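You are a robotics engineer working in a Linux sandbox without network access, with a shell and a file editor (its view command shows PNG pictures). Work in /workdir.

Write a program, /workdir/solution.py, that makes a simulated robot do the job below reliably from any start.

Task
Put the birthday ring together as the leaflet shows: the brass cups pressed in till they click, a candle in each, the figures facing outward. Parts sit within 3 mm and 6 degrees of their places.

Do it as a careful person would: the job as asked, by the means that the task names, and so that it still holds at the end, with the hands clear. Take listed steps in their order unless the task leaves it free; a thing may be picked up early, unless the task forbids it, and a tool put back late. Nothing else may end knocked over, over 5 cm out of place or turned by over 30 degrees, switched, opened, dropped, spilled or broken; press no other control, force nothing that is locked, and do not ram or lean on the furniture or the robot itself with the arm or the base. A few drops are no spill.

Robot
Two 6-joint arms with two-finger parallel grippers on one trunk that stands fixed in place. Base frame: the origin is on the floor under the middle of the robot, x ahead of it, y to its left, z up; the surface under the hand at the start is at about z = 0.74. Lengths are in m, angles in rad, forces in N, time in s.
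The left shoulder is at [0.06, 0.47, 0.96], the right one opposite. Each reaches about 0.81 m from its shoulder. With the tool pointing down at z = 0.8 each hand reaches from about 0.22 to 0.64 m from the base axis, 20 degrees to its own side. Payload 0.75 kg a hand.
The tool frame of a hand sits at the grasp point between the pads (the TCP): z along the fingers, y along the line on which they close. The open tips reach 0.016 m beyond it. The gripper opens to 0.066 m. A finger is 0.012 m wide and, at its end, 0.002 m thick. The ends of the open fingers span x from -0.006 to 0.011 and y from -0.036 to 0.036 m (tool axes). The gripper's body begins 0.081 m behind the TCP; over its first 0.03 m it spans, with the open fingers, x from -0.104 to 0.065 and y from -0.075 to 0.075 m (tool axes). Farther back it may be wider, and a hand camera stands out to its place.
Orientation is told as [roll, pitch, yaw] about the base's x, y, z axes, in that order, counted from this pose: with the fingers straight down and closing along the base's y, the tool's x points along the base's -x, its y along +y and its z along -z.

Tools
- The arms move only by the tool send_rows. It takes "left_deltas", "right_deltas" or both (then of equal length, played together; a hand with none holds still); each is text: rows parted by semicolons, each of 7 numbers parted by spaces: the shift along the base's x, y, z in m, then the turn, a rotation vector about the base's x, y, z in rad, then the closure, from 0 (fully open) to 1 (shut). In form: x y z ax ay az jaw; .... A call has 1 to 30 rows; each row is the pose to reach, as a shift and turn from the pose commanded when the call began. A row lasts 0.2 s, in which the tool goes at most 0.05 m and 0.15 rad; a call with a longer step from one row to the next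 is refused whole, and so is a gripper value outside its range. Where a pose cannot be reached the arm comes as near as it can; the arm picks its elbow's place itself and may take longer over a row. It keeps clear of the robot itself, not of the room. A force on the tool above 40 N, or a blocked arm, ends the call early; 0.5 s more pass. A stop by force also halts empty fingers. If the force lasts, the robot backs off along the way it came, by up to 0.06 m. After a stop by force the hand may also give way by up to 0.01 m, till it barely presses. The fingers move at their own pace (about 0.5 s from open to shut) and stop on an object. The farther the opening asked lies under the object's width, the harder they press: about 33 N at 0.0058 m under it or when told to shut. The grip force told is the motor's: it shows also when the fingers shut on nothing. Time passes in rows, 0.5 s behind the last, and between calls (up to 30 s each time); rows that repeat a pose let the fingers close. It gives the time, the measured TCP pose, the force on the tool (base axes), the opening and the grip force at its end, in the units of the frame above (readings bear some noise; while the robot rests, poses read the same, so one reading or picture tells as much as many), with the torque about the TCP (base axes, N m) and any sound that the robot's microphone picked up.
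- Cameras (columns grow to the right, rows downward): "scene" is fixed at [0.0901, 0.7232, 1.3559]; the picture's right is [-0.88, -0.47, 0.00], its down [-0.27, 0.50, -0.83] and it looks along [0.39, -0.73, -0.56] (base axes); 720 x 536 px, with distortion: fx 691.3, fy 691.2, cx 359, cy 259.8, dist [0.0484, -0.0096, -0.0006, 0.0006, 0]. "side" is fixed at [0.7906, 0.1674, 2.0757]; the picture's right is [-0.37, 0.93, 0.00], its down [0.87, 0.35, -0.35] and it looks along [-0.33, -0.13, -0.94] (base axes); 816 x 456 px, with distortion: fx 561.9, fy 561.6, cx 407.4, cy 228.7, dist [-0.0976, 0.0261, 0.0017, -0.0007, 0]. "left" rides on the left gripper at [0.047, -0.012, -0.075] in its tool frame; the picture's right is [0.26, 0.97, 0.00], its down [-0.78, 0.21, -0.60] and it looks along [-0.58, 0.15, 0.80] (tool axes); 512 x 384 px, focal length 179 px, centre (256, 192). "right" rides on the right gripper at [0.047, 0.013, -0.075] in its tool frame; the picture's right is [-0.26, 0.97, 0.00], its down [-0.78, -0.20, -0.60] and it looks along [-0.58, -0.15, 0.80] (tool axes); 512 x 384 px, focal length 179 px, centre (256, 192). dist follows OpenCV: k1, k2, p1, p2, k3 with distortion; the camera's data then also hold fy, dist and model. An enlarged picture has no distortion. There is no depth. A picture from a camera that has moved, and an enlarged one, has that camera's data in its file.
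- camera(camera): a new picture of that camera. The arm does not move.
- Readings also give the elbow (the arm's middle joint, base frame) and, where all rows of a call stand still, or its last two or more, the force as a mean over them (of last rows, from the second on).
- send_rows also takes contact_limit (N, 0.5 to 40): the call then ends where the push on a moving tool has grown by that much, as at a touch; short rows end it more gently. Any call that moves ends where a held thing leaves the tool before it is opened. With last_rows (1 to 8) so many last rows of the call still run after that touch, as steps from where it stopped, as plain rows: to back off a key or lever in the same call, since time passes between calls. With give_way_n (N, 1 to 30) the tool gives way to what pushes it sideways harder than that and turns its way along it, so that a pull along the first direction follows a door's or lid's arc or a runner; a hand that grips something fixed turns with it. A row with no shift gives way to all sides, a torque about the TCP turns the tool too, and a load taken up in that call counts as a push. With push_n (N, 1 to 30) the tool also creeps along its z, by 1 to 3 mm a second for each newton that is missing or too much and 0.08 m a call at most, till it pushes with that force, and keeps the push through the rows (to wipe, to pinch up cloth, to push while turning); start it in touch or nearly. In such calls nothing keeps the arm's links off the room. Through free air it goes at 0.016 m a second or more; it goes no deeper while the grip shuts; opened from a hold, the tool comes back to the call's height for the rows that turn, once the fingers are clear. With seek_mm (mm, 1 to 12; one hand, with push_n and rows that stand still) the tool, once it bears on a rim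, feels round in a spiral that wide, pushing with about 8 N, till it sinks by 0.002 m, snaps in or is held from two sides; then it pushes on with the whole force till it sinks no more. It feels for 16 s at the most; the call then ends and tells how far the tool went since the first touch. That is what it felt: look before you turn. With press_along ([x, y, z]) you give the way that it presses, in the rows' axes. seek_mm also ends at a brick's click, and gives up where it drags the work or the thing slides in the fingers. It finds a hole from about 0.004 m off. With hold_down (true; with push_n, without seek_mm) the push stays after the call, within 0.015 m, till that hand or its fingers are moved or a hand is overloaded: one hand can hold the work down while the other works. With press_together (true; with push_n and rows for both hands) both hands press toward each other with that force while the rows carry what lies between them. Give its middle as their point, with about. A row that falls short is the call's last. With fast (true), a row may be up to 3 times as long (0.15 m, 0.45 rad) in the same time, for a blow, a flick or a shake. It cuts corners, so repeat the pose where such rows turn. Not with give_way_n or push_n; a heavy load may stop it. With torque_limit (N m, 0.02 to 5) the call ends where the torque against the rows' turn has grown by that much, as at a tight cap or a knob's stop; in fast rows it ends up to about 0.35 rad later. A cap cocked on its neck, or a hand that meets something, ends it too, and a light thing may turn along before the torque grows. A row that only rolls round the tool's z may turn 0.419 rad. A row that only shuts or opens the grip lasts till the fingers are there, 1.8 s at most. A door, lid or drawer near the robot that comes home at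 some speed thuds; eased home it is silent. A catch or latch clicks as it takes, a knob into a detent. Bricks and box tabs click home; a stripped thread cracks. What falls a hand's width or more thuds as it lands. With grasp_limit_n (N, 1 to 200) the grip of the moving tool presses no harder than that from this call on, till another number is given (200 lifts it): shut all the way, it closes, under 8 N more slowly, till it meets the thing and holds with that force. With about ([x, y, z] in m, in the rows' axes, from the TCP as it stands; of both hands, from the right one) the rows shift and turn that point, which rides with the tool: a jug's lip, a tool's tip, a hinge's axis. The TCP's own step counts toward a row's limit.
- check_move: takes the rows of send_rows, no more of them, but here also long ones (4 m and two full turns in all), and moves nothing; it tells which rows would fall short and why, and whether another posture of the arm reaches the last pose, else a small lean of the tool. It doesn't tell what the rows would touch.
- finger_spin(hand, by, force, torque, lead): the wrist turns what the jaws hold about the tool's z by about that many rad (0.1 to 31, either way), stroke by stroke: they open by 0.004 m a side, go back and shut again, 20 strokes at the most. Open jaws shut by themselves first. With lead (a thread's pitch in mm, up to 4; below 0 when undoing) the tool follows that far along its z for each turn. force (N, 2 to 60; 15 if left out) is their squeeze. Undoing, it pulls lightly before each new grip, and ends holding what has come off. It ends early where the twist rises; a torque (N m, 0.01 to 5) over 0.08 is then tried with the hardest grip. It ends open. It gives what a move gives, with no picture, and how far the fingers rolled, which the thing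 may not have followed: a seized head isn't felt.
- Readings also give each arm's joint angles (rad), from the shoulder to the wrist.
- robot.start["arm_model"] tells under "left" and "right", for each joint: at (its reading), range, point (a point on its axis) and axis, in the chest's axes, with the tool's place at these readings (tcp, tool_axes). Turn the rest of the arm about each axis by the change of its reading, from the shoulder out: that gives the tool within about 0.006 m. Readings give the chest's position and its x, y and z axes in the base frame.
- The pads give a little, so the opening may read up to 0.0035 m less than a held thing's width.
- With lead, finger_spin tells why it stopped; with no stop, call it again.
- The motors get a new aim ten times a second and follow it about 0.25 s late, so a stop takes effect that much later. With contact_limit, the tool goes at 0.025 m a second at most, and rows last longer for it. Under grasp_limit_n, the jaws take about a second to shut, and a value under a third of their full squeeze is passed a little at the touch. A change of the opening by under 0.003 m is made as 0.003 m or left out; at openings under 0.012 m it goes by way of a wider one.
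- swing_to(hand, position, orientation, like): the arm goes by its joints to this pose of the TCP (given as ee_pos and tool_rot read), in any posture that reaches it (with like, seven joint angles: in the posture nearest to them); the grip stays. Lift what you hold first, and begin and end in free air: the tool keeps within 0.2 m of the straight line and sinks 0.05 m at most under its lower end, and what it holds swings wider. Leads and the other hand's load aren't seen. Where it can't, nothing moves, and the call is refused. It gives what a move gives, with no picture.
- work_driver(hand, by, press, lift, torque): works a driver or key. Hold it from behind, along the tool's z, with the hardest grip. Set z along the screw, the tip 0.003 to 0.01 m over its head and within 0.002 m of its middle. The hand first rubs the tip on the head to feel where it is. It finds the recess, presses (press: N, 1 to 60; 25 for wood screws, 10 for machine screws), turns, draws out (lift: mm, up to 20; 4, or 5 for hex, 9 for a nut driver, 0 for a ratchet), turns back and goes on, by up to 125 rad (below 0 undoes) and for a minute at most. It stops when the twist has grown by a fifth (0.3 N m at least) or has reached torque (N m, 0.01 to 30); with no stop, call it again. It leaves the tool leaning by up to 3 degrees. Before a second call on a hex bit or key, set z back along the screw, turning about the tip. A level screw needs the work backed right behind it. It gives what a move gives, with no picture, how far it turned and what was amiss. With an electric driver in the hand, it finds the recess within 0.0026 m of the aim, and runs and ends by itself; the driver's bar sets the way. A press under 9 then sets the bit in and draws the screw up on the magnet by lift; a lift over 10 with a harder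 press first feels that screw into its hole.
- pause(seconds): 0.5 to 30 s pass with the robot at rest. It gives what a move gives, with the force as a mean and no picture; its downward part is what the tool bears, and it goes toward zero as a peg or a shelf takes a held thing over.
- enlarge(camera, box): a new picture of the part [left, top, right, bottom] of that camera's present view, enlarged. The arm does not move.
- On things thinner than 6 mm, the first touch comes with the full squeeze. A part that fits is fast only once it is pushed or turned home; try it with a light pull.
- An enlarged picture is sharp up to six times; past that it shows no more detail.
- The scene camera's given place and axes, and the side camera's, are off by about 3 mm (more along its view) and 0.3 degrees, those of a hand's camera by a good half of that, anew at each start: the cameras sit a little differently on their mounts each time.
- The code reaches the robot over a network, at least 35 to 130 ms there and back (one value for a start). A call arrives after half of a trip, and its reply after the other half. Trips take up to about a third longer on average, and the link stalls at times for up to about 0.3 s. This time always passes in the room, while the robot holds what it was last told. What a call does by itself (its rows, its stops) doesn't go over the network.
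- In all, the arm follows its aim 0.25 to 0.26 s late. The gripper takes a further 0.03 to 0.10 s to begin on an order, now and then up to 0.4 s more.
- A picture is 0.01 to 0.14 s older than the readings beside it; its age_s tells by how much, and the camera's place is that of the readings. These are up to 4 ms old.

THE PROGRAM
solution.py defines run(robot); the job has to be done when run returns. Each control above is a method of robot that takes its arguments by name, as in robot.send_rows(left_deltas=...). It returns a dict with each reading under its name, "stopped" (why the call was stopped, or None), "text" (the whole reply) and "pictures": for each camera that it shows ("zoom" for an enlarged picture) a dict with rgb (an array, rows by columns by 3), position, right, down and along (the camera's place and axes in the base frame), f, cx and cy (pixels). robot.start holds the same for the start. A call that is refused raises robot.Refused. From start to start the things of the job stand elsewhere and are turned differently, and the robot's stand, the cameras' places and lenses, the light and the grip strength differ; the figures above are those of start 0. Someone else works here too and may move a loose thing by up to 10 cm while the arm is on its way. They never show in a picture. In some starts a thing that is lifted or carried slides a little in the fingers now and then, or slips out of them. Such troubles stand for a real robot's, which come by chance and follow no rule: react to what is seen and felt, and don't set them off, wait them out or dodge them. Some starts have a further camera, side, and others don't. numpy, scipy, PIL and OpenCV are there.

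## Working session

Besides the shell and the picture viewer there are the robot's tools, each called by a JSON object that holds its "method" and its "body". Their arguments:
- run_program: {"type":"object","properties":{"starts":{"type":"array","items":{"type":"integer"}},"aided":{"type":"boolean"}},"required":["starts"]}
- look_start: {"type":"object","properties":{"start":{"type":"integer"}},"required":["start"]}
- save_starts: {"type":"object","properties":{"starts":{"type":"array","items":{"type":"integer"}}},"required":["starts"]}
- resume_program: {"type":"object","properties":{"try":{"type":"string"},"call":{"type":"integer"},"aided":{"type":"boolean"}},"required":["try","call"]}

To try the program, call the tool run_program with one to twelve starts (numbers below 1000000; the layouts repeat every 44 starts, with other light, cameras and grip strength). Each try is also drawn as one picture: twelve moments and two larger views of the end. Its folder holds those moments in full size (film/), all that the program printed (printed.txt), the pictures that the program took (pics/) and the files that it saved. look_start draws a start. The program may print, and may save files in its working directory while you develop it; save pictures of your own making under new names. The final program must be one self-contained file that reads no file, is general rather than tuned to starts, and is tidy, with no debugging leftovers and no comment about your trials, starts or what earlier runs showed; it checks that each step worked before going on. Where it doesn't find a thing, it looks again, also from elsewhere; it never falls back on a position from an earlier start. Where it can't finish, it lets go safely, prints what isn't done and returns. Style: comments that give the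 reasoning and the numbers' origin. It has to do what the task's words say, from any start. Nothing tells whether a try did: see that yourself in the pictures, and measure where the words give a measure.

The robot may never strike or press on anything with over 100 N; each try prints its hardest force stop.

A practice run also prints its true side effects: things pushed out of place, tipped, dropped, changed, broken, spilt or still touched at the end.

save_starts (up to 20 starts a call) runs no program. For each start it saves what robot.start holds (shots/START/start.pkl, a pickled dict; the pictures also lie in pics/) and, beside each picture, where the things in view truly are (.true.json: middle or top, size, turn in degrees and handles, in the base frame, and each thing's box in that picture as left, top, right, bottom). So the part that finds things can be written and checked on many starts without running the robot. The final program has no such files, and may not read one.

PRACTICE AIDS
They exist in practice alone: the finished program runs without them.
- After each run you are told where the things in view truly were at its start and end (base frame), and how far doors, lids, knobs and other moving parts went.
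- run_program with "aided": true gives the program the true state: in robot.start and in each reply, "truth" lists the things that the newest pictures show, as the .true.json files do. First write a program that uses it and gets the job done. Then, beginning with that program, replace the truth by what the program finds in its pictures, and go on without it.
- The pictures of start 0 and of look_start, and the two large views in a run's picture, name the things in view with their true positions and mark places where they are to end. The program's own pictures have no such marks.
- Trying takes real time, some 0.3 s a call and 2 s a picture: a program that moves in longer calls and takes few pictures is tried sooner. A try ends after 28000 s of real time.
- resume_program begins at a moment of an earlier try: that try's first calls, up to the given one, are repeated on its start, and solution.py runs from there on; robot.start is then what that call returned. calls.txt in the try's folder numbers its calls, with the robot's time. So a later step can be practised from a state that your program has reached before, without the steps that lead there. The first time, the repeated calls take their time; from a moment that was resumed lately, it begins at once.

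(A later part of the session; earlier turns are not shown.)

```bash
cd /workdir && cat src/k_job.py
```

```text
from j_errand import *


# ---------------------------------------------------------------- the job

PATIENCE = 30                      # for one place: each move counts one, and three if it fails
SQUARE = 1.2 * MM                  # with the joints' other play, that keeps every part within 2.5 mm
SETBACKS = 25                      # after so many in all, more trying is likelier to do harm than good


class Place:
    """A place in the ring: the part that goes there, and its seat in the frame of the quarter that
    holds it. A place can be filled only after the one that it needs."""

    def __init__(self, kind, quarter=None, seat=None, needs=None):
        self.kind, self.quarter, self.seat, self.needs = kind, quarter, seat, needs or quarter
        self.thing, self.effort = None, 0

    def __str__(self):
        if self.kind in QUARTERS:
            return f"the {self.kind} quarter"
        return f"a {self.kind} in the {self.quarter.kind} quarter"

    @property
    def filled(self):
        return self.thing is not None and self.thing.seated

    @property
    def done(self):
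        return self.filled and (self.kind != "cup" or self.thing.clicked)

    def misfit(self, T, under):
        """How far a part at T is shifted and turned from its seat, with the quarter at under."""
        foot = pose(None, KNOB * (self.kind in QUARTERS))
        off = difference(T @ foot, under @ self.seat @ foot)
        yaw = {"cup": 0, "candle": 0, "flower": wrap(2 * off[5]) / 2, "heart": wrap(2 * off[5]) / 2}
        return norm(off[:3]), max(lean_of(T), abs(yaw.get(self.kind, off[5])))


def leaflet_places():
    """All places, in the order of the leaflet's steps."""
    quarters = [Place("blue")]
    for kind in QUARTERS[1:]:
        quarters.append(Place(kind, quarters[-1], NEXT_QUARTER))
    holes = [Place(kind, quarter, seat_in(hole, kind)) for quarter in quarters
             for hole, kind in enumerate(LEAFLET[quarter.kind])]
    cups = [hole for hole in holes if hole.kind == "cup"]
    candles = [Place("candle", cup.quarter, shifted(cup.seat, UP * (CUP_HEIGHT - DEPTH["candle"])), cup)
               for cup in cups]
    return quarters + cups + candles + [hole for kind in FIGURES for hole in holes if hole.kind == kind]


class Job:
    """Does whichever of the leaflet's steps comes first among those that are not done."""

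    def __init__(self, robot):
        self.world, self.places = World(robot), leaflet_places()
        self.site = self.errand = None
        self.force = 20.0          # what the last cup took
        self.shear = np.zeros(3)   # how far the ring was last seen out of square
        self.setbacks = 0

    def undone(self):
        return [place for place in self.places if not place.done]

    @property
    def ring(self):
        """The pose of the ring's centre: where its first quarter lies, or else as planned."""
        blue = self.places[0]
        return blue.thing.T @ pose(None, (0, -RING_RADIUS, 0)) if blue.filled else self.site

    def goal(self, place):
        if place.quarter is None:
            return quarter_places(self.ring)[0]
        return (place.quarter.thing.T if place.quarter.filled else self.goal(place.quarter)) @ place.seat

    def set_aside(self, thing):
        goal = next(self.goal(place) for place in self.places if place.kind == thing.kind and not place.filled)
        move = plan_move(self.world, thing, goal, keep_out=[*self.ring[:2, 3], 0.115, TABLE])
        if move is None:
            return False
        errand = self.errand = Errand(self.world, thing, move)
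        if errand.approach():
            errand.pick()
            errand.put_down(move.end)
        return True

    def unblock(self, thing, goal):
        """Move the loose part away that keeps the hands from a thing or from its goal, if one does."""
        world = self.world
        others = [other for other in world.things if not other.seated and other is not thing and other.kind != "candle"]
        for T in (thing.T, goal):
            others.sort(key=lambda other: norm(other.T[:2, 3] - T[:2, 3]))
            if np.isinf(Stand(world, thing.kind, T, world.room(thing)).costs.min()):
                for count in range(1, 4):
                    if np.isfinite(Stand(world, thing.kind, T, world.room(thing, *others[:count])).costs.min()):
                        if any(self.set_aside(other) for other in others[:count][::-1]):
                            return True
        return False

    def step(self, place):
        """One pick and place toward filling a place."""
        world = self.world
        if place.filled:
            return self.press(place)
        if place.kind in QUARTERS and any(self.set_aside(thing) for thing in in_the_way(world, self.ring)):
            return
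        goal = self.goal(place)
        loose = sorted((thing for thing in world.of_kind(place.kind) if not thing.seated),
                       key=lambda thing: norm(thing.T[:2, 3] - goal[:2, 3]))
        if not loose:
            raise Stuck(f"no {place.kind} is to be seen")
        if place.kind == "five":
            world.read_five(loose[0])
        # A part that is in its place already, as one that has dropped into it, is left there.
        off = difference(loose[0].T, goal) * [1, 1, 1, 0, 0, 0.05 * (place.kind in QUARTERS)]
        if norm(off) < 10 * MM and self.accept(place, loose[0]):
            return
        for thing in loose:
            move = plan_move(world, thing, goal)
            if move is not None:
                break
        else:
            if self.unblock(thing, goal):
                return
            move = plan_move(world, thing, goal, tight=True)
            if move is None:
                raise Stuck(f"no hand can bring the {thing} to its place")
        errand = self.errand = Errand(world, thing, move)
        if not errand.approach():
            return
        errand.pick()
        errand.arm.clicked = False
        if not move.final or place.quarter is None:
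            errand.put_down(move.end)
        elif place.kind == QUARTERS[-1]:
            errand.close_ring(place.quarter.thing, self.places[0].thing)
        elif place.kind in QUARTERS:
            errand.join(place.quarter.thing)
        else:
            errand.plug(place.quarter.thing, place.seat)
        thing.clicked = errand.arm.clicked
        if move.final and not self.accept(place, thing):
            raise Missing(thing, "does not sit right")

    def sits(self, place, thing, view):
        """Whether a picture shows a part in its seat. The joints and holes have half a millimetre
        of play, so a part that is not in lies far off; 4.5 mm covers the picture's error in depth."""
        try:
            under, T = self.world.measure(view, [place.quarter.thing, thing], 3 * MM)
        except Missing:
            return False
        shift, angle = place.misfit(T, under)
        return shift < (3 if place.kind in QUARTERS else 4.5) * MM and (angle < 4.5 * DEG or place.kind == "cup")

    def accept(self, place, thing):
        """Count a place as filled if a close picture shows the part in it."""
        if place.quarter is not None:
            foot = apply(thing.T, KNOB * (place.kind in QUARTERS))
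            outline = outline_of(thing.kind, thing.T)
            if place.kind in QUARTERS:
                outline = outline[norm(outline - foot) < 0.05]
            if not any(self.sits(place, thing, view) for view in self.world.close_looks(foot + UP * 0.02, outline)):
                return False
            if place.kind not in QUARTERS:
                thing.put(self.goal(place), place.quarter.thing)
        place.thing, thing.seated = thing, True
        return True

    def press(self, place):
        """Press a cup home by its rim with both fingertips, harder each time till it clicks."""
        world, cup = self.world, place.thing
        for room in (pressing_room(world.room(cup)), world.room(cup)):
            stand = pressing_stand(world, cup.T, room)
            if np.isfinite(stand.costs.min()):
                break
        else:
            if self.unblock(cup, cup.T):
                return
            raise Stuck("no hand can press a cup home")
        move = Move(world, stand, stand, True)
        arm, tool = move.arm, move.start @ move.grip.T
        tip = lowest_tip(tool)
        world.use(arm)
        arm.jaw = 1 - 18 * MM / OPEN

        def on_rim(T, height):
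            return shifted(tool, apply(T, UP * (CUP_HEIGHT + height)) - apply(tool, tip))

        for force in np.arange(self.force, 46, 6):
            world.travel(arm, on_rim(cup.T, 0.018))
            T, = world.measure(arm.close_view(outline_of("cup", cup.T), 0.03), [cup.base])
            arm.clicked = False
            if arm.dip(on_rim(T @ place.seat, 2 * MM), tip):
                arm.press(tip, force)
            arm.lift(0.018)
            if arm.clicked:
                cup.clicked, self.force = True, force
                return
        place.effort += PATIENCE // 3
        raise Trouble("a cup does not click home")

    def square(self):
        """Whatever is put into the ring may push it out of square, by up to 5 mm, as its joints have play.
        The yellow quarter is then drawn back along its chord, by its figure once that is in."""
        if not self.places[3].filled:
            return
        world, across = self.world, self.places[2].thing
        handle = next((five for five in world.of_kind("five") if five.seated), across)
        for draws_left in range(4, -1, -1):
            world.see_ring()
            goal, local = quarter_places(self.ring)[2], handle.local
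            self.shear = goal[:3, 0] * ((goal - across.T)[:3, 3] @ goal[:3, 0])
            if norm(self.shear) < SQUARE or not draws_left:
                return
            stand = Stand(world, handle.kind, handle.T, world.room(handle))
            if np.isinf(stand.costs.min()):
                return
            errand = self.errand = Errand(world, handle, Move(world, stand, stand, True))
            if errand.approach():
                errand.draw(self.shear)
                handle.local = local
                across.T = shifted(across.T, self.shear)

    def look_over(self):
        """See that nothing has come loose; each part has to show in its seat from one side at least.
        Cups that have clicked are fast."""
        doubtful = [place for place in self.places[1:] if place.filled and place.kind != "cup"]
        for view in self.world.look_round(self.ring[:2, 3]) if doubtful else ():
            doubtful = [place for place in doubtful if not self.sits(place, place.thing, view)]
            if not doubtful:
                return
        if doubtful:
            raise Missing(doubtful[0].thing, "is not to be seen in its place")

    def review(self):
        """After a search: which of the quarters still lie joined, and on a site that will do.
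        Once they carry something, they are not taken up again."""
        ring = self.world.ring
        if any(place.filled for place in self.places[4:]):
            return
        for place in self.places[1:4]:
            if place.filled:
                shift, _ = place.misfit(place.thing.T, place.quarter.thing.T)
                place.thing.seated = place.quarter.filled and shift < APART * 0.75
        if ring and len(self.world.ring) == 1:
            ring[0].seated = norm(difference(self.ring, self.site) * [1, 1, 0, 0, 0, 0.1]) < APART

    def recover(self, trouble):
        """Get the hand clear, and look for what is not where it was thought to be."""
        troubles = [trouble]
        for _ in range(3):
            try:
                if self.errand:
                    self.errand.give_up()
                self.errand = None
                for thing in {trouble.thing for trouble in troubles if isinstance(trouble, Missing)}:
                    if thing in self.world.things:
                        self.world.find_again(thing)
                if any(isinstance(trouble, Stuck) for trouble in troubles):
                    self.world.survey()
                return self.review()
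            except Trouble as again:
                troubles.append(again)
        raise troubles[-1]

    def attempt(self, action, *arguments):
        """Whether an action went through; if not, all is made ready for another go."""
        self.errand = None
        try:
            action(*arguments)
            return True
        except Trouble as trouble:
            print(f"Looking again, since {trouble}.")
            self.recover(trouble)
        self.setbacks += 1
        if self.setbacks == SETBACKS:
            raise Trouble("too much has gone wrong")
        return False

    def next_place(self):
        return next((place for place in self.undone() if place.effort < PATIENCE
                     and (place.needs is None or place.needs.filled)), None)

    def prepare(self):
        self.world.begin()
        for _ in range(2):
            self.site = plan_ring(self.world)
            if self.site is not None:
                return
            self.world.survey()
        raise Trouble("there is no room for the ring")

    def build(self):
        """The ring is squared whenever one kind of part is done."""
        kind = None
        for _ in range(3):
            while place := self.next_place():
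                if place.kind == kind:
                    place.effort += 1 if self.attempt(self.step, place) else 3
                else:
                    kind = place.kind
                    self.attempt(self.square)
            if self.attempt(self.square) and self.attempt(self.look_over):
                return
        raise Trouble("the ring does not pass the last look")

    def withdraw(self):
        if self.errand and self.errand.held is not None:
            self.errand.abandon()
        with contextlib.suppress(Trouble):
            self.world.use(None)


def run(robot):
    job = Job(robot)
    try:
        job.prepare()
        job.build()
    except (Trouble, robot.Refused) as trouble:
        print(f"Giving up, since {trouble}.")
    job.withdraw()
    for place in job.undone():
        print(f"Not done: {place}{', which has not clicked' * place.filled}.")
    if norm(job.shear) > 2.5 * MM:
        print(f"Not done: the ring lies {norm(job.shear) / MM:.0f} mm out of square.")
```

```bash
cd /workdir && cat src/g_room.py src/i_plan.py
```

```text
from f_table import *


# ---------------------------------------------------------------- room for the hands

MARGINS = np.array([1.5, 3, 5, 8, 12, 18]) * MM
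# Front edge and top of the slab on which the arms stand. The top is taken 10 mm too high, since
# a sinking hand aims that far under itself and the robot will not aim into its own body.
DECK = (0.177, 0.843)
# The gripper's body as boxes in the right tool's frame (mm), measured in pictures of it: the
# fingers' rail, the camera, the second camera's case and the wrist.
BODY = [((-28, 28), (-75, 75), (-106, -81)), ((20, 65), (2, 24), (-88, -64)),
        ((-110, -25), (-22, 22), (-142, -95)), ((-30, 30), (-25, 25), (-200, -106))]


def spaced(low, high, step=8.0):
    return np.linspace(low, high, int(np.ceil((high - low) / step)) + 1)


def box_points(*spans):
    """Points on the faces of a box, closer together than a candle is thick."""
    points = np.stack(np.meshgrid(*(spaced(*span) for span in spans)), -1).reshape(-1, 3)
    return points[((points == points.min(0)) | (points == points.max(0))).any(1)]


BODY_POINTS = np.vstack([box_points(*box) for box in BODY]) * MM


def finger_points(width):
    points = []
    for z in spaced(FINGER[0, 0], FINGER[-1, 0], 5.5):
        x0, x1, y0, y1 = (np.interp(z, FINGER[:, 0], column) for column in FINGER.T[1:])
        points.append(box_points((x0, x1), (y0, y1), (z, z)) * MM + [0, width / 2, 0])
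    return np.vstack(points + [p * [1, -1, 1] for p in points])


def hand_points(arm, width):
    return np.vstack([finger_points(width), BODY_POINTS * [1, arm.side, 1]])


def part_points(kind):
    return np.vstack([corners(kind)[::2], CORES[kind]])


class Room:
    """Heights of all that stands on the table, one map for each margin by which it is grown.

    Everything counts as solid down to the table, so a pose that is clear can be reached from above.
    """

    ORIGIN, SHAPE, PIXEL = np.array([0.0, -0.75]), (640, 1000), 1.5 * MM

    def __init__(self, cylinders=np.zeros((0, 4)), base=None, deck=DECK[1]):
        self.maps = np.zeros((len(MARGINS), *self.SHAPE), np.float32)
        cylinders = cylinders[np.argsort(cylinders[:, 3])]
        centres = np.rint((cylinders[:, :2] - self.ORIGIN) / self.PIXEL * 8).astype(int).tolist()
        for heights, margin in zip(self.maps, MARGINS):
            for (row, column), (_, _, radius, top) in zip(centres, cylinders):
                cv2.circle(heights, (column, row), int((radius + margin) / self.PIXEL * 8),
                           top + margin, -1, shift=3)
            rows = int((DECK[0] + margin) / self.PIXEL) + 1
            heights[:rows] = np.maximum(heights[:rows], deck + margin)
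        if base is not None:
            np.maximum(self.maps, base.maps, out=self.maps)

    def tightened(self):
        """The room with 3 mm off every side of every thing, which is about what the maps overstate."""
        room = Room()
        room.maps = ndimage.grey_erosion(self.maps, (1, 5, 5))
        return room

    def clearance(self, points):
        """The widest margin that a set of points keeps, for each of several sets; 0 if none."""
        cells = np.rint((points[..., :2] - self.ORIGIN) / self.PIXEL).astype(int)
        rows, cols = np.moveaxis(np.clip(cells, 0, np.array(self.SHAPE) - 1), -1, 0)
        clear = [(points[..., 2] > heights[rows, cols]).all(-1) for heights in self.maps]
        return np.r_[0, MARGINS][np.sum(clear, 0)]


def fixed_room(table):
    """The room that the racks, other people's things, the leaflet and the robot's deck leave."""
    cylinders = [table.columns]
    if table.leaflet is not None:
        u, v = np.meshgrid(spaced(-LEAFLET_SIZE[0] / 2, LEAFLET_SIZE[0] / 2, 4 * MM),
                           spaced(0, LEAFLET_SIZE[1], 8 * MM))
        face = apply(table.leaflet, np.c_[u.ravel(), v.ravel(), np.zeros(u.size)])
        cylinders.append(np.insert(face, 2, 3 * MM, axis=1))
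    return Room(np.vstack(cylinders))


# ---------------------------------------------------------------- grips

PINCH = np.array([2.5, 0.0, 8.0]) * MM     # where the pads press, in the tool frame


class Grip:
    """A way to hold a part: the tool's pose in the part's frame, with the width that it pinches."""

    def __init__(self, point, yaw, lean, width, cost=0.0, back=0.0):
        R = rot_z(yaw) @ rot_y(lean * DEG) @ DOWN
        self.T = pose(R, np.asarray(point) * MM - R @ PINCH - R[:, 2] * back * MM)
        self.width, self.lean = width * MM, lean
        # A leaning hand hides more of the work, and its errors grow.
        self.cost = cost + (min(abs(lean), 70) / 20) ** 2

    def opening(self, skew=0.0):
        """7 mm to spare on each side, and more for the ends of a part that stands askew."""
        return min(self.width + (14 + 42 * abs(np.sin(skew))) * MM, OPEN)

    def tool(self, T, skew=0.0):
        """The tool's poses for a part at the poses T, turned by skew about the upright through the pinch."""
        tools = T @ self.T
        turned = pose(rot_z(skew)) @ tools
        turned[..., :3, 3] += ((tools - turned) @ np.r_[PINCH, 1])[..., :3]
        return turned


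def grips_of(kind):
    """Grips lean only about the line on which the fingers close, so the pads stay flat on the part."""
    leans = (0, 8, -8, 16, -16, 24, -24, 32, -32, 40, -40)
    if kind in QUARTERS:
        return [Grip((82 * np.sin(at * DEG), 82 * np.cos(at * DEG) - 82, 11.5), yaw - at * DEG, lean, 44,
                     (at / 25) ** 2)
                for at in (0, 14, -14, 28, -28) for yaw in (0, np.pi) for lean in leans + (48, -48)]
    # The steep grips take a part that lies on its side. Up to 54 degrees they can also set it on
    # its foot; the others only move it to where those reach it.
    steep = tuple(side * lean for lean in (45, 54, 72, 90, 108, 126) for side in (1, -1))
    if kind == "cup":
        return ([Grip((0, 0, 24), 0, lean, 25) for lean in leans]
                + [Grip((0, 0, 23), 0, lean, 25) for lean in steep + (135, -135)])
    if kind == "candle":
        return ([Grip((0, 0, 55), 0, lean, 12) for lean in leans]
                + [Grip((0, 0, 50), 0, lean, 12, back=6) for lean in steep])
    yaws = (0, np.pi) if kind == "five" else (0,)
    height, widest, across = {"five": (48, 36, 25), "flower": (42, 35.6, 39), "heart": (36, 37.5, 42)}[kind]
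    return ([Grip((0, 0, height), yaw, lean, 12) for yaw in yaws for lean in leans + (48, -48)]
            + [Grip((0, 0, widest), yaw + np.pi / 2, lean, across, 3, back=5)
               for yaw in yaws for lean in steep + (0, 20, -20, 35, -35)])


GRIPS = {kind: grips_of(kind) for kind in COUNTS}


def twins(kind, T):
    """The poses in which a part looks as it does at T."""
    if kind in QUARTERS or kind == "five":
        return T[None]
    # Round parts are counted from a level y axis, along which fingers can close on a lying one.
    first = np.arctan2(-T[2, 1], -T[2, 0]) if kind not in FIGURES and abs(T[2, 2]) < 0.9 else 0.0
    angles = first + np.arange(0, 360, 180 if kind in FIGURES else 15) * DEG
    return np.array([T @ pose(rot_z(angle)) for angle in angles])


def grip_costs(arm, kind, T, room, skew=0.0):
    """For each grip of a part at T, what it costs this arm (inf: impossible) and the part's pose."""
    poses = twins(kind, T)
    costs, chosen = np.full(len(GRIPS[kind]), np.inf), [T] * len(GRIPS[kind])
    shapes = {}
    for i, grip in enumerate(GRIPS[kind]):
        tools, opening = grip.tool(poses, skew), grip.opening(skew)
        raised = tools + pose(None, UP * 0.05) - np.eye(4)
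        index = np.flatnonzero((np.abs(tools[:, 2, 1]) < 0.1) & (tools[:, 2, 2] < -np.cos(56 * DEG)))
        index = index[arm.reaches(tools[index], 0.03) & arm.reaches(raised[index], -0.06)]
        # The pads are 12 mm wide, so the wider the part, the less askew they can take it.
        if len(index) == 0 or abs(skew) > np.arctan(12 * MM / grip.width):
            continue
        if opening not in shapes:
            shapes[opening] = hand_points(arm, opening)
        points = apply(tools[index], shapes[opening])
        clearance = room.clearance(points) * (points[:, -len(BODY_POINTS):, 2].min(1) > TABLE + 6 * MM)
        q = arm.joints(tools[index])
        # Clearance counts most; then an elbow neither stretched nor folded, and a straight wrist.
        cost = ((9 * MM / np.maximum(clearance, 1e-6)) ** 2 + (np.maximum(1.15 - q[:, 2], 0) / 0.2) ** 2
                + (np.maximum(EASY_ELBOW - q[:, 2], 0) / 0.05) ** 2 + (np.maximum(q[:, 2] - 2.1, 0) / 0.3) ** 2
                + 0.5 * q[:, 3] ** 2 + 0.3 * (q[:, 5] / 2) ** 2)
        if clearance.max() > 0:
            costs[i], chosen[i] = cost.min(), poses[index[cost.argmin()]]
    return costs, chosen
from h_world import *


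# ---------------------------------------------------------------- planning

# What the leaflet shows in each quarter's two holes: first the one near its knob.
LEAFLET = {"blue": ("cup", "flower"), "green": ("cup", "cup"), "yellow": ("five", "cup"),
           "red": ("cup", "heart")}
MOVE_COST = 6.0                    # of one more pick and place, on the scale of the grips' costs


def quarter_places(ring):
    return [ring @ pose(rot_z(i * np.pi / 2)) @ pose(None, (0, RING_RADIUS, 0)) for i in range(4)]


def seat_in(hole, kind):
    """The pose of a cup or figure in a quarter's hole; a figure's front faces outward."""
    return pose(rot_z(np.pi + (22.5 if hole else -22.5) * DEG), HOLES[hole] - UP * DEPTH[kind])


def gap_between(a, b):
    """The least distance between two sets of upright cylinders, or between each of several a and b."""
    gaps = norm(a[..., :, None, :2] - b[:, :2]) - a[..., :, None, 2] - b[:, 2]
    return gaps.min((-1, -2), initial=1.0)


class Stand:
    """A pose at which a part rests, with what each grip costs each arm there."""

    def __init__(self, world, kind, T, room, extra=0.0, skew=0.0):
        self.kind, self.T, self.skew = kind, T, skew
        costs, self.poses = zip(*(grip_costs(arm, kind, T, room, skew) for arm in world.arms))
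        self.costs = np.array(costs) + np.array([grip.cost for grip in GRIPS[kind]]) / 2 + extra

    def to(self, other):
        return (self.costs + other.costs).min()


def picking_stands(world, thing, room):
    """The stands of a loose part. One that is hard to get at can be taken askew and set down nearer:
    each degree of skew brings a leaning hand's wrist up to 3 mm closer to its shoulder."""
    straight = Stand(world, thing.kind, thing.T, room)
    extras = {skew: MOVE_COST * (0.7 + (skew / 20) ** 2) for skew in (7, -7, 14, -14, 25, -25)}
    return [straight] + [Stand(world, thing.kind, thing.T, room, extra, skew * DEG)
                         for skew, extra in extras.items() if straight.costs.min() > extra + 2]


def pressing_room(room):
    """To press, the soft arm aims up to 5 cm lower still, and that too has to clear the deck."""
    return Room(base=room, deck=DECK[1] + 0.05)


def pressing_stand(world, T, room):
    """What it costs to press on a cup in each of its grips' poses; a leaning wrist gives way."""
    return Stand(world, "cup", T, room, np.array([(grip.lean / 8) ** 2 for grip in GRIPS["cup"]]))


class Move:
    """The best single pick and place between two stands."""

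    def __init__(self, world, start, end, final):
        i, j = np.unravel_index((start.costs + end.costs).argmin(), start.costs.shape)
        self.arm, self.grip, self.final = world.arms[i], GRIPS[start.kind][j], final
        self.start, self.end, self.skew = start.poses[i][j], end.poses[i][j], start.skew


def spare_places(world, thing, keep_out):
    """Poses on bare table, well apart from all else, at which a part can be put down for a while."""
    kind = thing.kind
    rests = resting_poses(kind)
    rests = rests[:1] if thing.T[2, 2] > 0.9 else [T for T in rests if T[2, 2] > -0.9]
    others = np.vstack([columns(*part) for part in world.known(thing)] + [keep_out] * (keep_out is not None))
    cells = world.table.cells[::5, ::5].reshape(-1, 2)
    reach = np.array([norm(cells - arm.shoulder[:2]) for arm in world.arms])
    keep = (reach.min(0) < 0.6) & (world.table.room_at(cells) > 25 * MM) & (cells[:, 0] > DECK[0] + 0.05)
    cells, reach = cells[keep], reach[:, keep]
    places = []
    for rest in rests:
        is_round = kind in ("cup", "candle") and rest[2, 2] > 0.9
        if kind == "candle" and is_round:
            continue               # a candle is too slender to be left standing on the table
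        for yaw in [0] if is_round else np.arange(0, 360, 45) * DEG:
            T = pose(rot_z(yaw)) @ rest
            shape = columns(kind, T)[::3 if kind in QUARTERS or T[2, 2] < 0.9 else 1]
            shapes = shape + np.pad(cells, ((0, 0), (0, 2)))[:, None]
            gap = np.minimum(gap_between(shapes, others),
                             (world.table.room_at(shapes[..., :2]) - shape[:, 2]).min(1))
            # Room to work in counts most, then being near the part and in reach of both arms.
            cost = ((0.025 / np.maximum(gap, 1e-6)) ** 2 + 2 * norm(cells - thing.T[:2, 3])
                    + 10 * np.maximum(reach - 0.54, 0).sum(0))
            cost[gap < 12 * MM] = np.inf
            for _ in range(10 if is_round else 3):
                if np.isfinite(cost.min(initial=np.inf)):
                    best = cells[cost.argmin()]
                    places.append(shifted(T, np.r_[best, 0]))
                    cost[norm(cells - best) < 0.07] = np.inf
    return places


def plan_move(world, thing, goal, keep_out=None, tight=False):
    """The first move on the cheapest way to the goal, or None. With a cylinder to keep out of, the
    move is to a spare place outside it. In a tight pick the fingers may brush the part's neighbours."""
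    aside = keep_out is not None
    room = world.room(thing)
    starts = picking_stands(world, thing, room.tightened() if tight else room)
    end = Stand(world, thing.kind, goal, room)
    direct = np.inf if aside else starts[0].to(end)
    if direct < 2 * MOVE_COST:
        return Move(world, starts[0], end, True)
    stands = [Stand(world, thing.kind, T, room) for T in spare_places(world, thing, keep_out)]
    # A part set aside has only to be out of the way, so a goal that is blocked now does not count.
    left = np.array([min(stand.to(end), 50 if aside else np.inf) for stand in stands])
    between = np.array([[a.to(b) for b in stands] for a in stands]) + MOVE_COST
    for _ in range(2 if stands else 0):
        left = np.minimum(left, (between + left).min(1))
    total = np.array([[start.to(stand) for stand in stands] for start in starts]) + MOVE_COST + left
    if total.min(initial=np.inf) < direct:
        i, j = np.unravel_index(total.argmin(), total.shape)
        return Move(world, starts[i], stands[j], False)
    return Move(world, starts[0], end, True) if np.isfinite(direct) else None


def in_the_way(world, ring):
    """The loose parts that lie where the ring, or a quarter that comes before them, is to go."""
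    places = [columns(kind, T)[::2] for kind, T in zip(QUARTERS, quarter_places(ring))]
    joined = len(world.ring)
    blocking = []
    for thing in world.things:
        shape = columns(thing.kind, thing.T)
        if thing.kind in QUARTERS:
            gaps = [gap_between(shape[::2], place) for place in places[joined:QUARTERS.index(thing.kind)]]
        else:
            gaps = norm(shape[:, :2] - ring[:2, 3]) - shape[:, 2] - 104 * MM
        if not thing.seated and min(gaps, default=1.0) < 12 * MM:
            blocking.append(thing)
    return blocking


def plan_ring(world):
    """Where to build the ring: on bare table, in easy reach, with few parts to clear away first."""
    cells = world.table.cells[::4, ::4].reshape(-1, 2)
    cells = cells[(world.table.room_at(cells) > 0.118) & (cells[:, 0] > DECK[0] + 0.13)]
    # Cups, candles and figures are set best with the hand upright, which it is to 0.55 m out.
    far = np.array([norm(cells - arm.shoulder[:2]) + RING_RADIUS for arm in world.arms])
    candles = np.mean([thing.T[:3, 3] for thing in world.of_kind("candle")], 0)
    nearer = np.argmin([norm(candles - arm.shoulder) for arm in world.arms])
    effort = (np.maximum(far[nearer] - 0.55, 0) / 0.03) ** 2 + (np.maximum(far[1 - nearer] - 0.62, 0) / 0.04) ** 2
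    rough = []
    for i in np.argsort(effort)[:120]:
        for yaw in np.arange(0, 360, 30) * DEG:
            ring = flat(*cells[i], yaw)
            rough.append((effort[i] + MOVE_COST * len(in_the_way(world, ring)), ring))
    rough.sort(key=lambda item: item[0])
    chosen = []
    for cost, ring in rough:
        if len(chosen) < 24 and all(norm(difference(ring, other) * [30, 30, 0, 0, 0, 2]) > 1 for _, other in chosen):
            chosen.append((cost, ring))
    starts = {thing: Stand(world, thing.kind, thing.T, world.room(thing))
              for thing in world.of_kind(*QUARTERS, *FIGURES)}
    room = pressing_room(world.fixed)

    def exact(cost, ring):
        places = dict(zip(QUARTERS, quarter_places(ring)))
        for kind, held in LEAFLET.items():
            for hole in np.flatnonzero(np.array(held) == "cup"):
                cost += min(pressing_stand(world, places[kind] @ seat_in(hole, "cup"), room).costs.min(), 20)
        for thing, start in starts.items():
            goal = places.get(thing.kind)
            for kind, held in LEAFLET.items():
                if thing.kind in held:
                    goal = places[kind] @ seat_in(held.index(thing.kind), thing.kind)
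            end = Stand(world, thing.kind, goal, world.fixed)
            cost += min(start.to(end), min(start.costs.min(), 20) + end.costs.min() + 1.5 * MOVE_COST)
        return cost

    return min(chosen, key=lambda item: exact(*item))[1] if chosen else None
```

```bash
cd /workdir && cat src/d_arm.py
```

```text
from c_vision import *


# ---------------------------------------------------------------- the arms
# Link lengths, joint ranges and the camera's mount are those of robot.start["arm_model"] and of
# the robot's description. The left arm is the mirror image of the right one.

UPPER_ARM, FOREARM, WRIST = 0.30585, 0.300, 0.1997
ELBOW_CRANK = 0.19595              # the upper arm's own bend
MOUNT = pose(np.array([[-0.2560, -0.7758, -0.5767], [0.9667, -0.2055, -0.1527],
                       [0.0, -0.5966, 0.8025]]), (0.0472, 0.01245, -0.0755))
# Inside the joints' ranges, and clear of a straight elbow or wrist: with the elbow under 0.75 rad
# its friction alone reads as nearly the 40 N that stop a move.
LOWEST = np.array([-1.3, -1.0, 0.75, -2.2, 0.3, -2.98])
HIGHEST = np.array([2.0, 1.18, 2.7, 2.2, 2.14, 2.98])
EASY_ELBOW = 0.9                   # bent this far, the elbow's friction reads as 30 N at the most
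# Friction keeps each joint this far behind its aim (rad), and the arm hangs this far under it,
# with the wrist 0.45 m out. At the shoulder both grow with the reach, by the second row a metre.
DRAG = np.array([[2.5, 21.0, 10.0, 2.5, 5.5, 4.0], [0, 24.0, 0, 0, 0, 0]]) * 1e-3
SAG = np.array([[0.0, 23.0, 6.0, 0.0, 0.5, 0.0], [0, 53.0, 0, 0, 0, 0]]) * 1e-3
# The torque with which each joint follows its aim (N m per rad), from its lag under a push. The
# elbow's friction bears half of what comes on it, so it counts as twice as stiff as it is.
STIFFNESS = np.array([43.0, 265.0, 450.0, 24.0, 45.0, 10.0])


class Trouble(Exception):
    """A step did not go as planned; the text says how."""


class Arm:
    """One arm. Poses are true ones, as far as errors holds what its readings get wrong."""

    def __init__(self, robot, name):
        self.robot, self.name = robot, name
        self.side = 1 if name == "right" else -1
        self.shoulder = np.array([0.06, -0.47 * self.side, 0.96])
        mirror = np.diag([1.0, self.side, 1.0, 1.0])
        self.mount = mirror @ MOUNT @ np.diag([self.side, 1.0, 1.0, 1.0])
        self.calibrate(np.zeros(18))
        self.drag, self.sag = DRAG.copy(), SAG.copy()
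        self.white = np.ones(3, np.float32)
        self.jaw, self.clicked = 0.0, False
        self.frame = robot.start["pictures"][name]     # a whole picture, for the camera's lens
        self.read(robot.start)
        self.aim, self.stop = self.q, None

    def calibrate(self, errors):
        """Errors: six of the joints' zeros, six of the shoulder's pose, six of the camera's."""
        self.errors = errors
        self.base = nudged(pose(None, self.shoulder), errors[6:12]) @ pose(None, -self.shoulder)
        self.eye = nudged(self.mount, errors[12:])

    def reading(self, q):
        """The tool's pose that the robot reads, or is told, at these joint angles."""
        waist = rot_z(self.side * q[0])
        forearm = waist @ rot_y(q[1] + q[2])
        R = forearm @ rot_z(self.side * q[3]) @ rot_y(q[4]) @ rot_z(self.side * q[5])
        elbow = self.shoulder + waist @ rot_y(q[1] + ELBOW_CRANK)[:, 2] * UPPER_ARM
        return pose(R, elbow + forearm[:, 2] * FOREARM + R[:, 2] * WRIST)

    def angles(self, T, elbow=ELBOW_CRANK):
        """The inverse of reading, elbow up; the wrist stays in the reach of this elbow angle."""
        x, y, z = (T[..., :3, 3] - T[..., :3, 2] * WRIST - self.shoulder).T
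        reach = UPPER_ARM ** 2 + FOREARM ** 2 + 2 * UPPER_ARM * FOREARM * np.cos(elbow - ELBOW_CRANK)
        waist, out = np.arctan2(y, x), np.minimum(np.hypot(x, y), np.sqrt(np.abs(reach - z ** 2)))
        cosine = (out ** 2 + z ** 2 - UPPER_ARM ** 2 - FOREARM ** 2) / (2 * UPPER_ARM * FOREARM)
        bend = np.arccos(np.clip(cosine, -1, 1))
        rise = np.arctan2(out, z) - np.arctan2(FOREARM * np.sin(bend), UPPER_ARM + FOREARM * np.cos(bend))
        M = rot_y(-rise - bend) @ rot_z(-waist) @ T[..., :3, :3]
        return np.stack([self.side * waist, rise - ELBOW_CRANK, bend + ELBOW_CRANK,
                         self.side * np.arctan2(M[..., 1, 2], M[..., 0, 2]),
                         np.arccos(np.clip(M[..., 2, 2], -1, 1)),
                         self.side * np.arctan2(M[..., 2, 1], -M[..., 2, 0])], -1)

    def tool(self, q):
        return self.base @ self.reading(q + self.errors[:6])

    def joints(self, T, elbow=0.5):
        q = self.angles(inverse(self.base) @ T, elbow + self.errors[2]) - self.errors[:6]
        q[..., 5] = wrap(q[..., 5])
        return q

    def reaches(self, T, margin=0.0):
        q = self.joints(T)
        return ((q >= LOWEST + margin) & (q <= HIGHEST - margin)).all(-1)

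    @property
    def T(self):
        return self.tool(self.q)

    def read(self, reply):
        # The pose is told in finer steps than the joints are, so the joints are taken from it.
        roll, pitch, yaw = reply[self.name + "_tool_rot"]
        self.q = self.angles(pose(rot_z(yaw) @ rot_y(pitch) @ rot_x(roll) @ DOWN,
                                  reply[self.name + "_ee_pos"]))
        self.width = reply[self.name + "_gripper_width"]
        self.clicked |= any(sound in str(reply.get("heard")) for sound in ("snap", "click"))
        self.reply = reply

    def swing(self, q):
        """Aim at these joint angles in absolute terms, which rows, being relative, cannot do."""
        T = self.reading(q)
        R = T[:3, :3] @ DOWN
        angles = [np.arctan2(R[2, 1], R[2, 2]), -np.arcsin(R[2, 0]), np.arctan2(R[1, 0], R[0, 0])]
        with contextlib.suppress(self.robot.Refused):
            self.read(self.robot.swing_to(hand=self.name, position=T[:3, 3].tolist(),
                                          orientation=[float(a) for a in angles],
                                          like=np.insert(q, 2, 0.0).tolist()))
            self.aim = self.q if self.reply["stopped"] else q

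    def play(self, aims):
        """Send the joints through these aims. Returns whether they ran without a stop."""
        steps = []
        for aim in aims:
            last = steps[-1] if steps else self.aim
            step = difference(self.reading(aim), self.reading(last))
            count = int(max(norm(step[:3]) / 0.036, norm(step[3:]) / 0.12)) + 1
            steps += [last + (aim - last) * (i + 1) / count for i in range(count)]
        for first in range(0, len(steps), 24):
            chunk, origin = steps[first:first + 24], self.reading(self.aim)
            rows = "; ".join(" ".join(f"{v:.5f}" for v in (*difference(self.reading(q), origin), self.jaw))
                             for q in chunk)
            self.read(self.robot.send_rows(**{self.name + "_deltas": rows}))
            short = "out of reach" in self.reply["text"]
            self.aim, self.stop = chunk[-1], self.reply["stopped"] or "a row fell short" * short
            if self.stop:
                # A stop leaves the aim near where the arm has got to; it is set anew.
                self.aim = self.q
                self.swing(self.aim_for(np.zeros(6)))
                return False
        return True

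    def lag(self, q, way):
        """How far each joint's aim is from it while it turns this way (1 or -1) or rests (0)."""
        out = UPPER_ARM * np.sin(q[1] + ELBOW_CRANK) + FOREARM * np.sin(q[1] + q[2])
        return np.array([1, out - 0.45]) @ (way * self.drag - self.sag)

    def follow(self, path):
        """Move the joints along a path, aiming ahead of it by what their friction holds back."""
        path = np.array(path)
        moves = np.diff(np.vstack([self.q, path]), axis=0)
        way, travelled, aims = np.zeros(6), np.zeros(6), []
        for q, move in zip(path, moves):
            # A joint turns about only for more than the 1.5 mrad step of its encoder.
            travelled = np.where(move * travelled < 0, move, travelled + move)
            way = np.where(np.abs(travelled) > 1.2e-3, np.sign(travelled), way)
            aims.append(q + self.lag(q, way))
        # The slack is taken up first, so that all joints set off together.
        first = path[min(2, len(path) - 1)] - self.q
        if not self.play([self.q + self.lag(self.q, np.sign(first) * (np.abs(first) > 1.2e-3))] + aims):
            return False
        # Each arm has its own friction, which is learnt a little from every move.
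        more = np.clip(self.aim - self.q - self.lag(self.q, way), -DRAG[0], DRAG[0]) * np.abs(way)
        self.drag[0] += 0.12 * more * way
        self.sag[0] -= 0.12 * more
        return True

    def line(self, start, end, step=0.02, elbow=0.5):
        """Joint angles along a straight line between two poses, as near as the arm reaches."""
        whole = difference(end, start)
        count = int(max(norm(whole[:3]) / step, norm(whole[3:]) / 0.1)) + 1
        poses = np.array([nudged(start, whole * (i + 1) / count) for i in range(count)])
        return list(np.clip(self.joints(poses, elbow), LOWEST - 0.08, HIGHEST + 0.04))

    def upward(self, T, height, step=0.02):
        """A line straight up, but drawn in by some millimetres where it would stretch the elbow."""
        return self.line(T, shifted(T, UP * height), step, min(self.joints(T)[2], EASY_ELBOW))

    def glide(self, T, step=0.02):
        return self.follow(self.line(self.T, T, step))

    def lift(self, height):
        return self.follow(self.upward(self.T, height, 0.006))

    def slopes(self, point):
        """How a point of the tool moves, and how the tool turns, with each joint."""
        at = pose(None, point)
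        return np.array([difference(self.tool(self.q + step) @ at, self.T @ at)
                         for step in np.eye(6) * 1e-5]).T / 1e-5

    def aim_for(self, step):
        """The aim for a small step; joints that are to stay aim at the middle of their slack."""
        return self.q + step + self.lag(self.q, np.sign(step))

    def nudge(self, step, still=()):
        """A correction. A joint that rests further behind its aim than expected has that much more
        friction, so the step is added to that aim. The joints named as still keep theirs."""
        aim = self.aim_for(step)
        aim = np.where((self.aim + step - aim) * step > 0, self.aim + step, aim)
        aim[list(still)] = self.aim[list(still)]
        return self.play([aim])

    def relax(self):
        return self.play([self.aim_for(np.zeros(6))])

    def dip(self, T, point, span=0.0, height=7 * MM):
        """Lower a point of the tool through where it is at the pose T, true to about 0.7 mm.

        Joints that set off together stick and slip by a millimetre or two. So the waist and the
        elbow line up a little higher, and the shoulder alone goes down. A feature that spans some
        length has to be turned right as well.
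        """
        hover = self.joints(T)
        hover[1] += height / self.slopes(point)[2, 1]
        if not self.follow(list(np.linspace(self.q, hover, 5)[1:])):
            return False
        at, used = pose(None, point), [0, 1, 2, 5][:3 + (span > 0)]
        for nudges_left in range(7, -1, -1):
            J, miss = self.slopes(point), difference(T @ at, self.T @ at)
            left = miss - J[:, 1] * miss[2] / J[2, 1]
            if norm(left[:2]) + span * abs(left[5]) < 0.6 * MM + span * 0.004 or not nudges_left:
                break
            step = np.zeros(6)
            step[used] = np.linalg.solve(J[np.ix_(used, used)], miss[used])
            if not self.nudge(step * (np.abs(step) > [0.0005, 0, 0.001, 0, 0, 0.002]), still=[1, 3, 4]):
                return False
        aim = self.aim_for(np.eye(6)[1] * (miss[2] - 3 * MM) / J[2, 1])
        return self.play([(self.aim + aim) / 2, aim])

    def sink(self, depth):
        """Go straight down, giving way sideways, till something bears the tool or by this depth.

        The arm gives 0.3 mm a newton near its shoulder and 1.2 mm far out; no step presses with
        more than 11 N.
        """
        floor = self.T[2, 3] - depth
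        stride = min(8 * MM, 11 * (self.slopes(np.zeros(3))[2] ** 2 / STIFFNESS).sum())
        while self.T[2, 3] > floor:
            before = self.T
            step = self.joints(shifted(before, -UP * stride)) - self.q
            aim = self.aim_for(step * [0, 1, 0, 0, 0, 0]) + step * [1, 0, 1, 1, 1, 1]
            if not self.play([aim - step / 2, aim]):
                return False
            if before[2, 3] - self.T[2, 3] < 0.375 * stride:
                break
        return True

    def press(self, point, force):
        """Press a point of the tool straight down with a force, and ease off again."""
        step = self.slopes(point)[:3].T @ (-UP * force) / STIFFNESS
        touch = self.aim_for(step * [0, 1, 0, 0, 0, 0]) - step * [0, 1, 0, 0, 0, 0]
        self.play([touch + step * share for share in (0.2, 0.4, 0.6, 0.8, 1, 1, 1, 1, 0.5, 0)])

    def set_jaw(self, width):
        self.jaw = float(np.clip(1 - width / OPEN, 0, 1))
        return self.play([self.aim])

    def picture(self, box):
        return self.robot.enlarge(camera=self.name, box=[int(v) for v in box])["pictures"]["zoom"]

    def wide_view(self):
        """The upper half of the camera's view, which the fingers leave free, at twice the size."""
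        left, right = self.picture((0, 0, 256, 192)), self.picture((256, 0, 512, 192))
        return HandView(self, dict(left, rgb=np.hstack([left["rgb"], right["rgb"]])))

    def close_view(self, points, border=12 * MM):
        """A picture enlarged, by four times at most, to what lies round these points."""
        local = apply(inverse(self.T @ self.eye), points)
        depth = np.maximum(local[:, 2:], 0.03)
        f, centre, size = self.frame["f"], [self.frame["cx"], self.frame["cy"]], np.array([512, 384])
        low = np.clip(((local[:, :2] - border) / depth * f).min(0) + centre, 0, size)
        high = np.clip(((local[:, :2] + border) / depth * f).max(0) + centre, 0, size)
        extent = np.ceil(128 * max(((high - low) / size).max(), 0.25)) * np.array([4, 3])
        corner = np.clip(np.rint((low + high - extent) / 2), 0, size - extent)
        return HandView(self, self.picture((*corner, *(corner + extent))))


def evenly(start, end):
    """Joint angles that go evenly from start to end."""
    count = int((np.abs(end - start) / [0.05, 0.05, 0.05, 0.09, 0.09, 0.09]).max()) + 1
    return list(np.linspace(start, end, count + 1)[1:])


class HandView(View):
    """A picture from a hand's camera, in which the fingers hide their part."""

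    def __init__(self, arm, picture):
        super().__init__(picture, arm.white)
        self.arm, self.q, self.width = arm, arm.q, arm.width
        self.place()

    def place(self):
        """Put the camera where the arm's calibration has it."""
        tool = self.arm.tool(self.q)
        self.T = tool @ self.arm.eye
        fingers = self.draw(finger_solids(self.width), tool)
        self.hidden = cv2.dilate(fingers, np.ones((2 * int(self.f / 90) + 1,) * 2, np.uint8))

    @property
    def tool(self):
        """The tool's pose that goes with the camera's, which a fit may have corrected."""
        return self.T @ inverse(self.arm.eye)


def tool_axes(yaw, lean=0.0, toward=0.0):
    """Fingers down with the camera behind them as seen along yaw, then leant to point toward."""
    return turn(lean * np.array([np.sin(toward), -np.cos(toward), 0])) @ rot_z(yaw) @ DOWN
```

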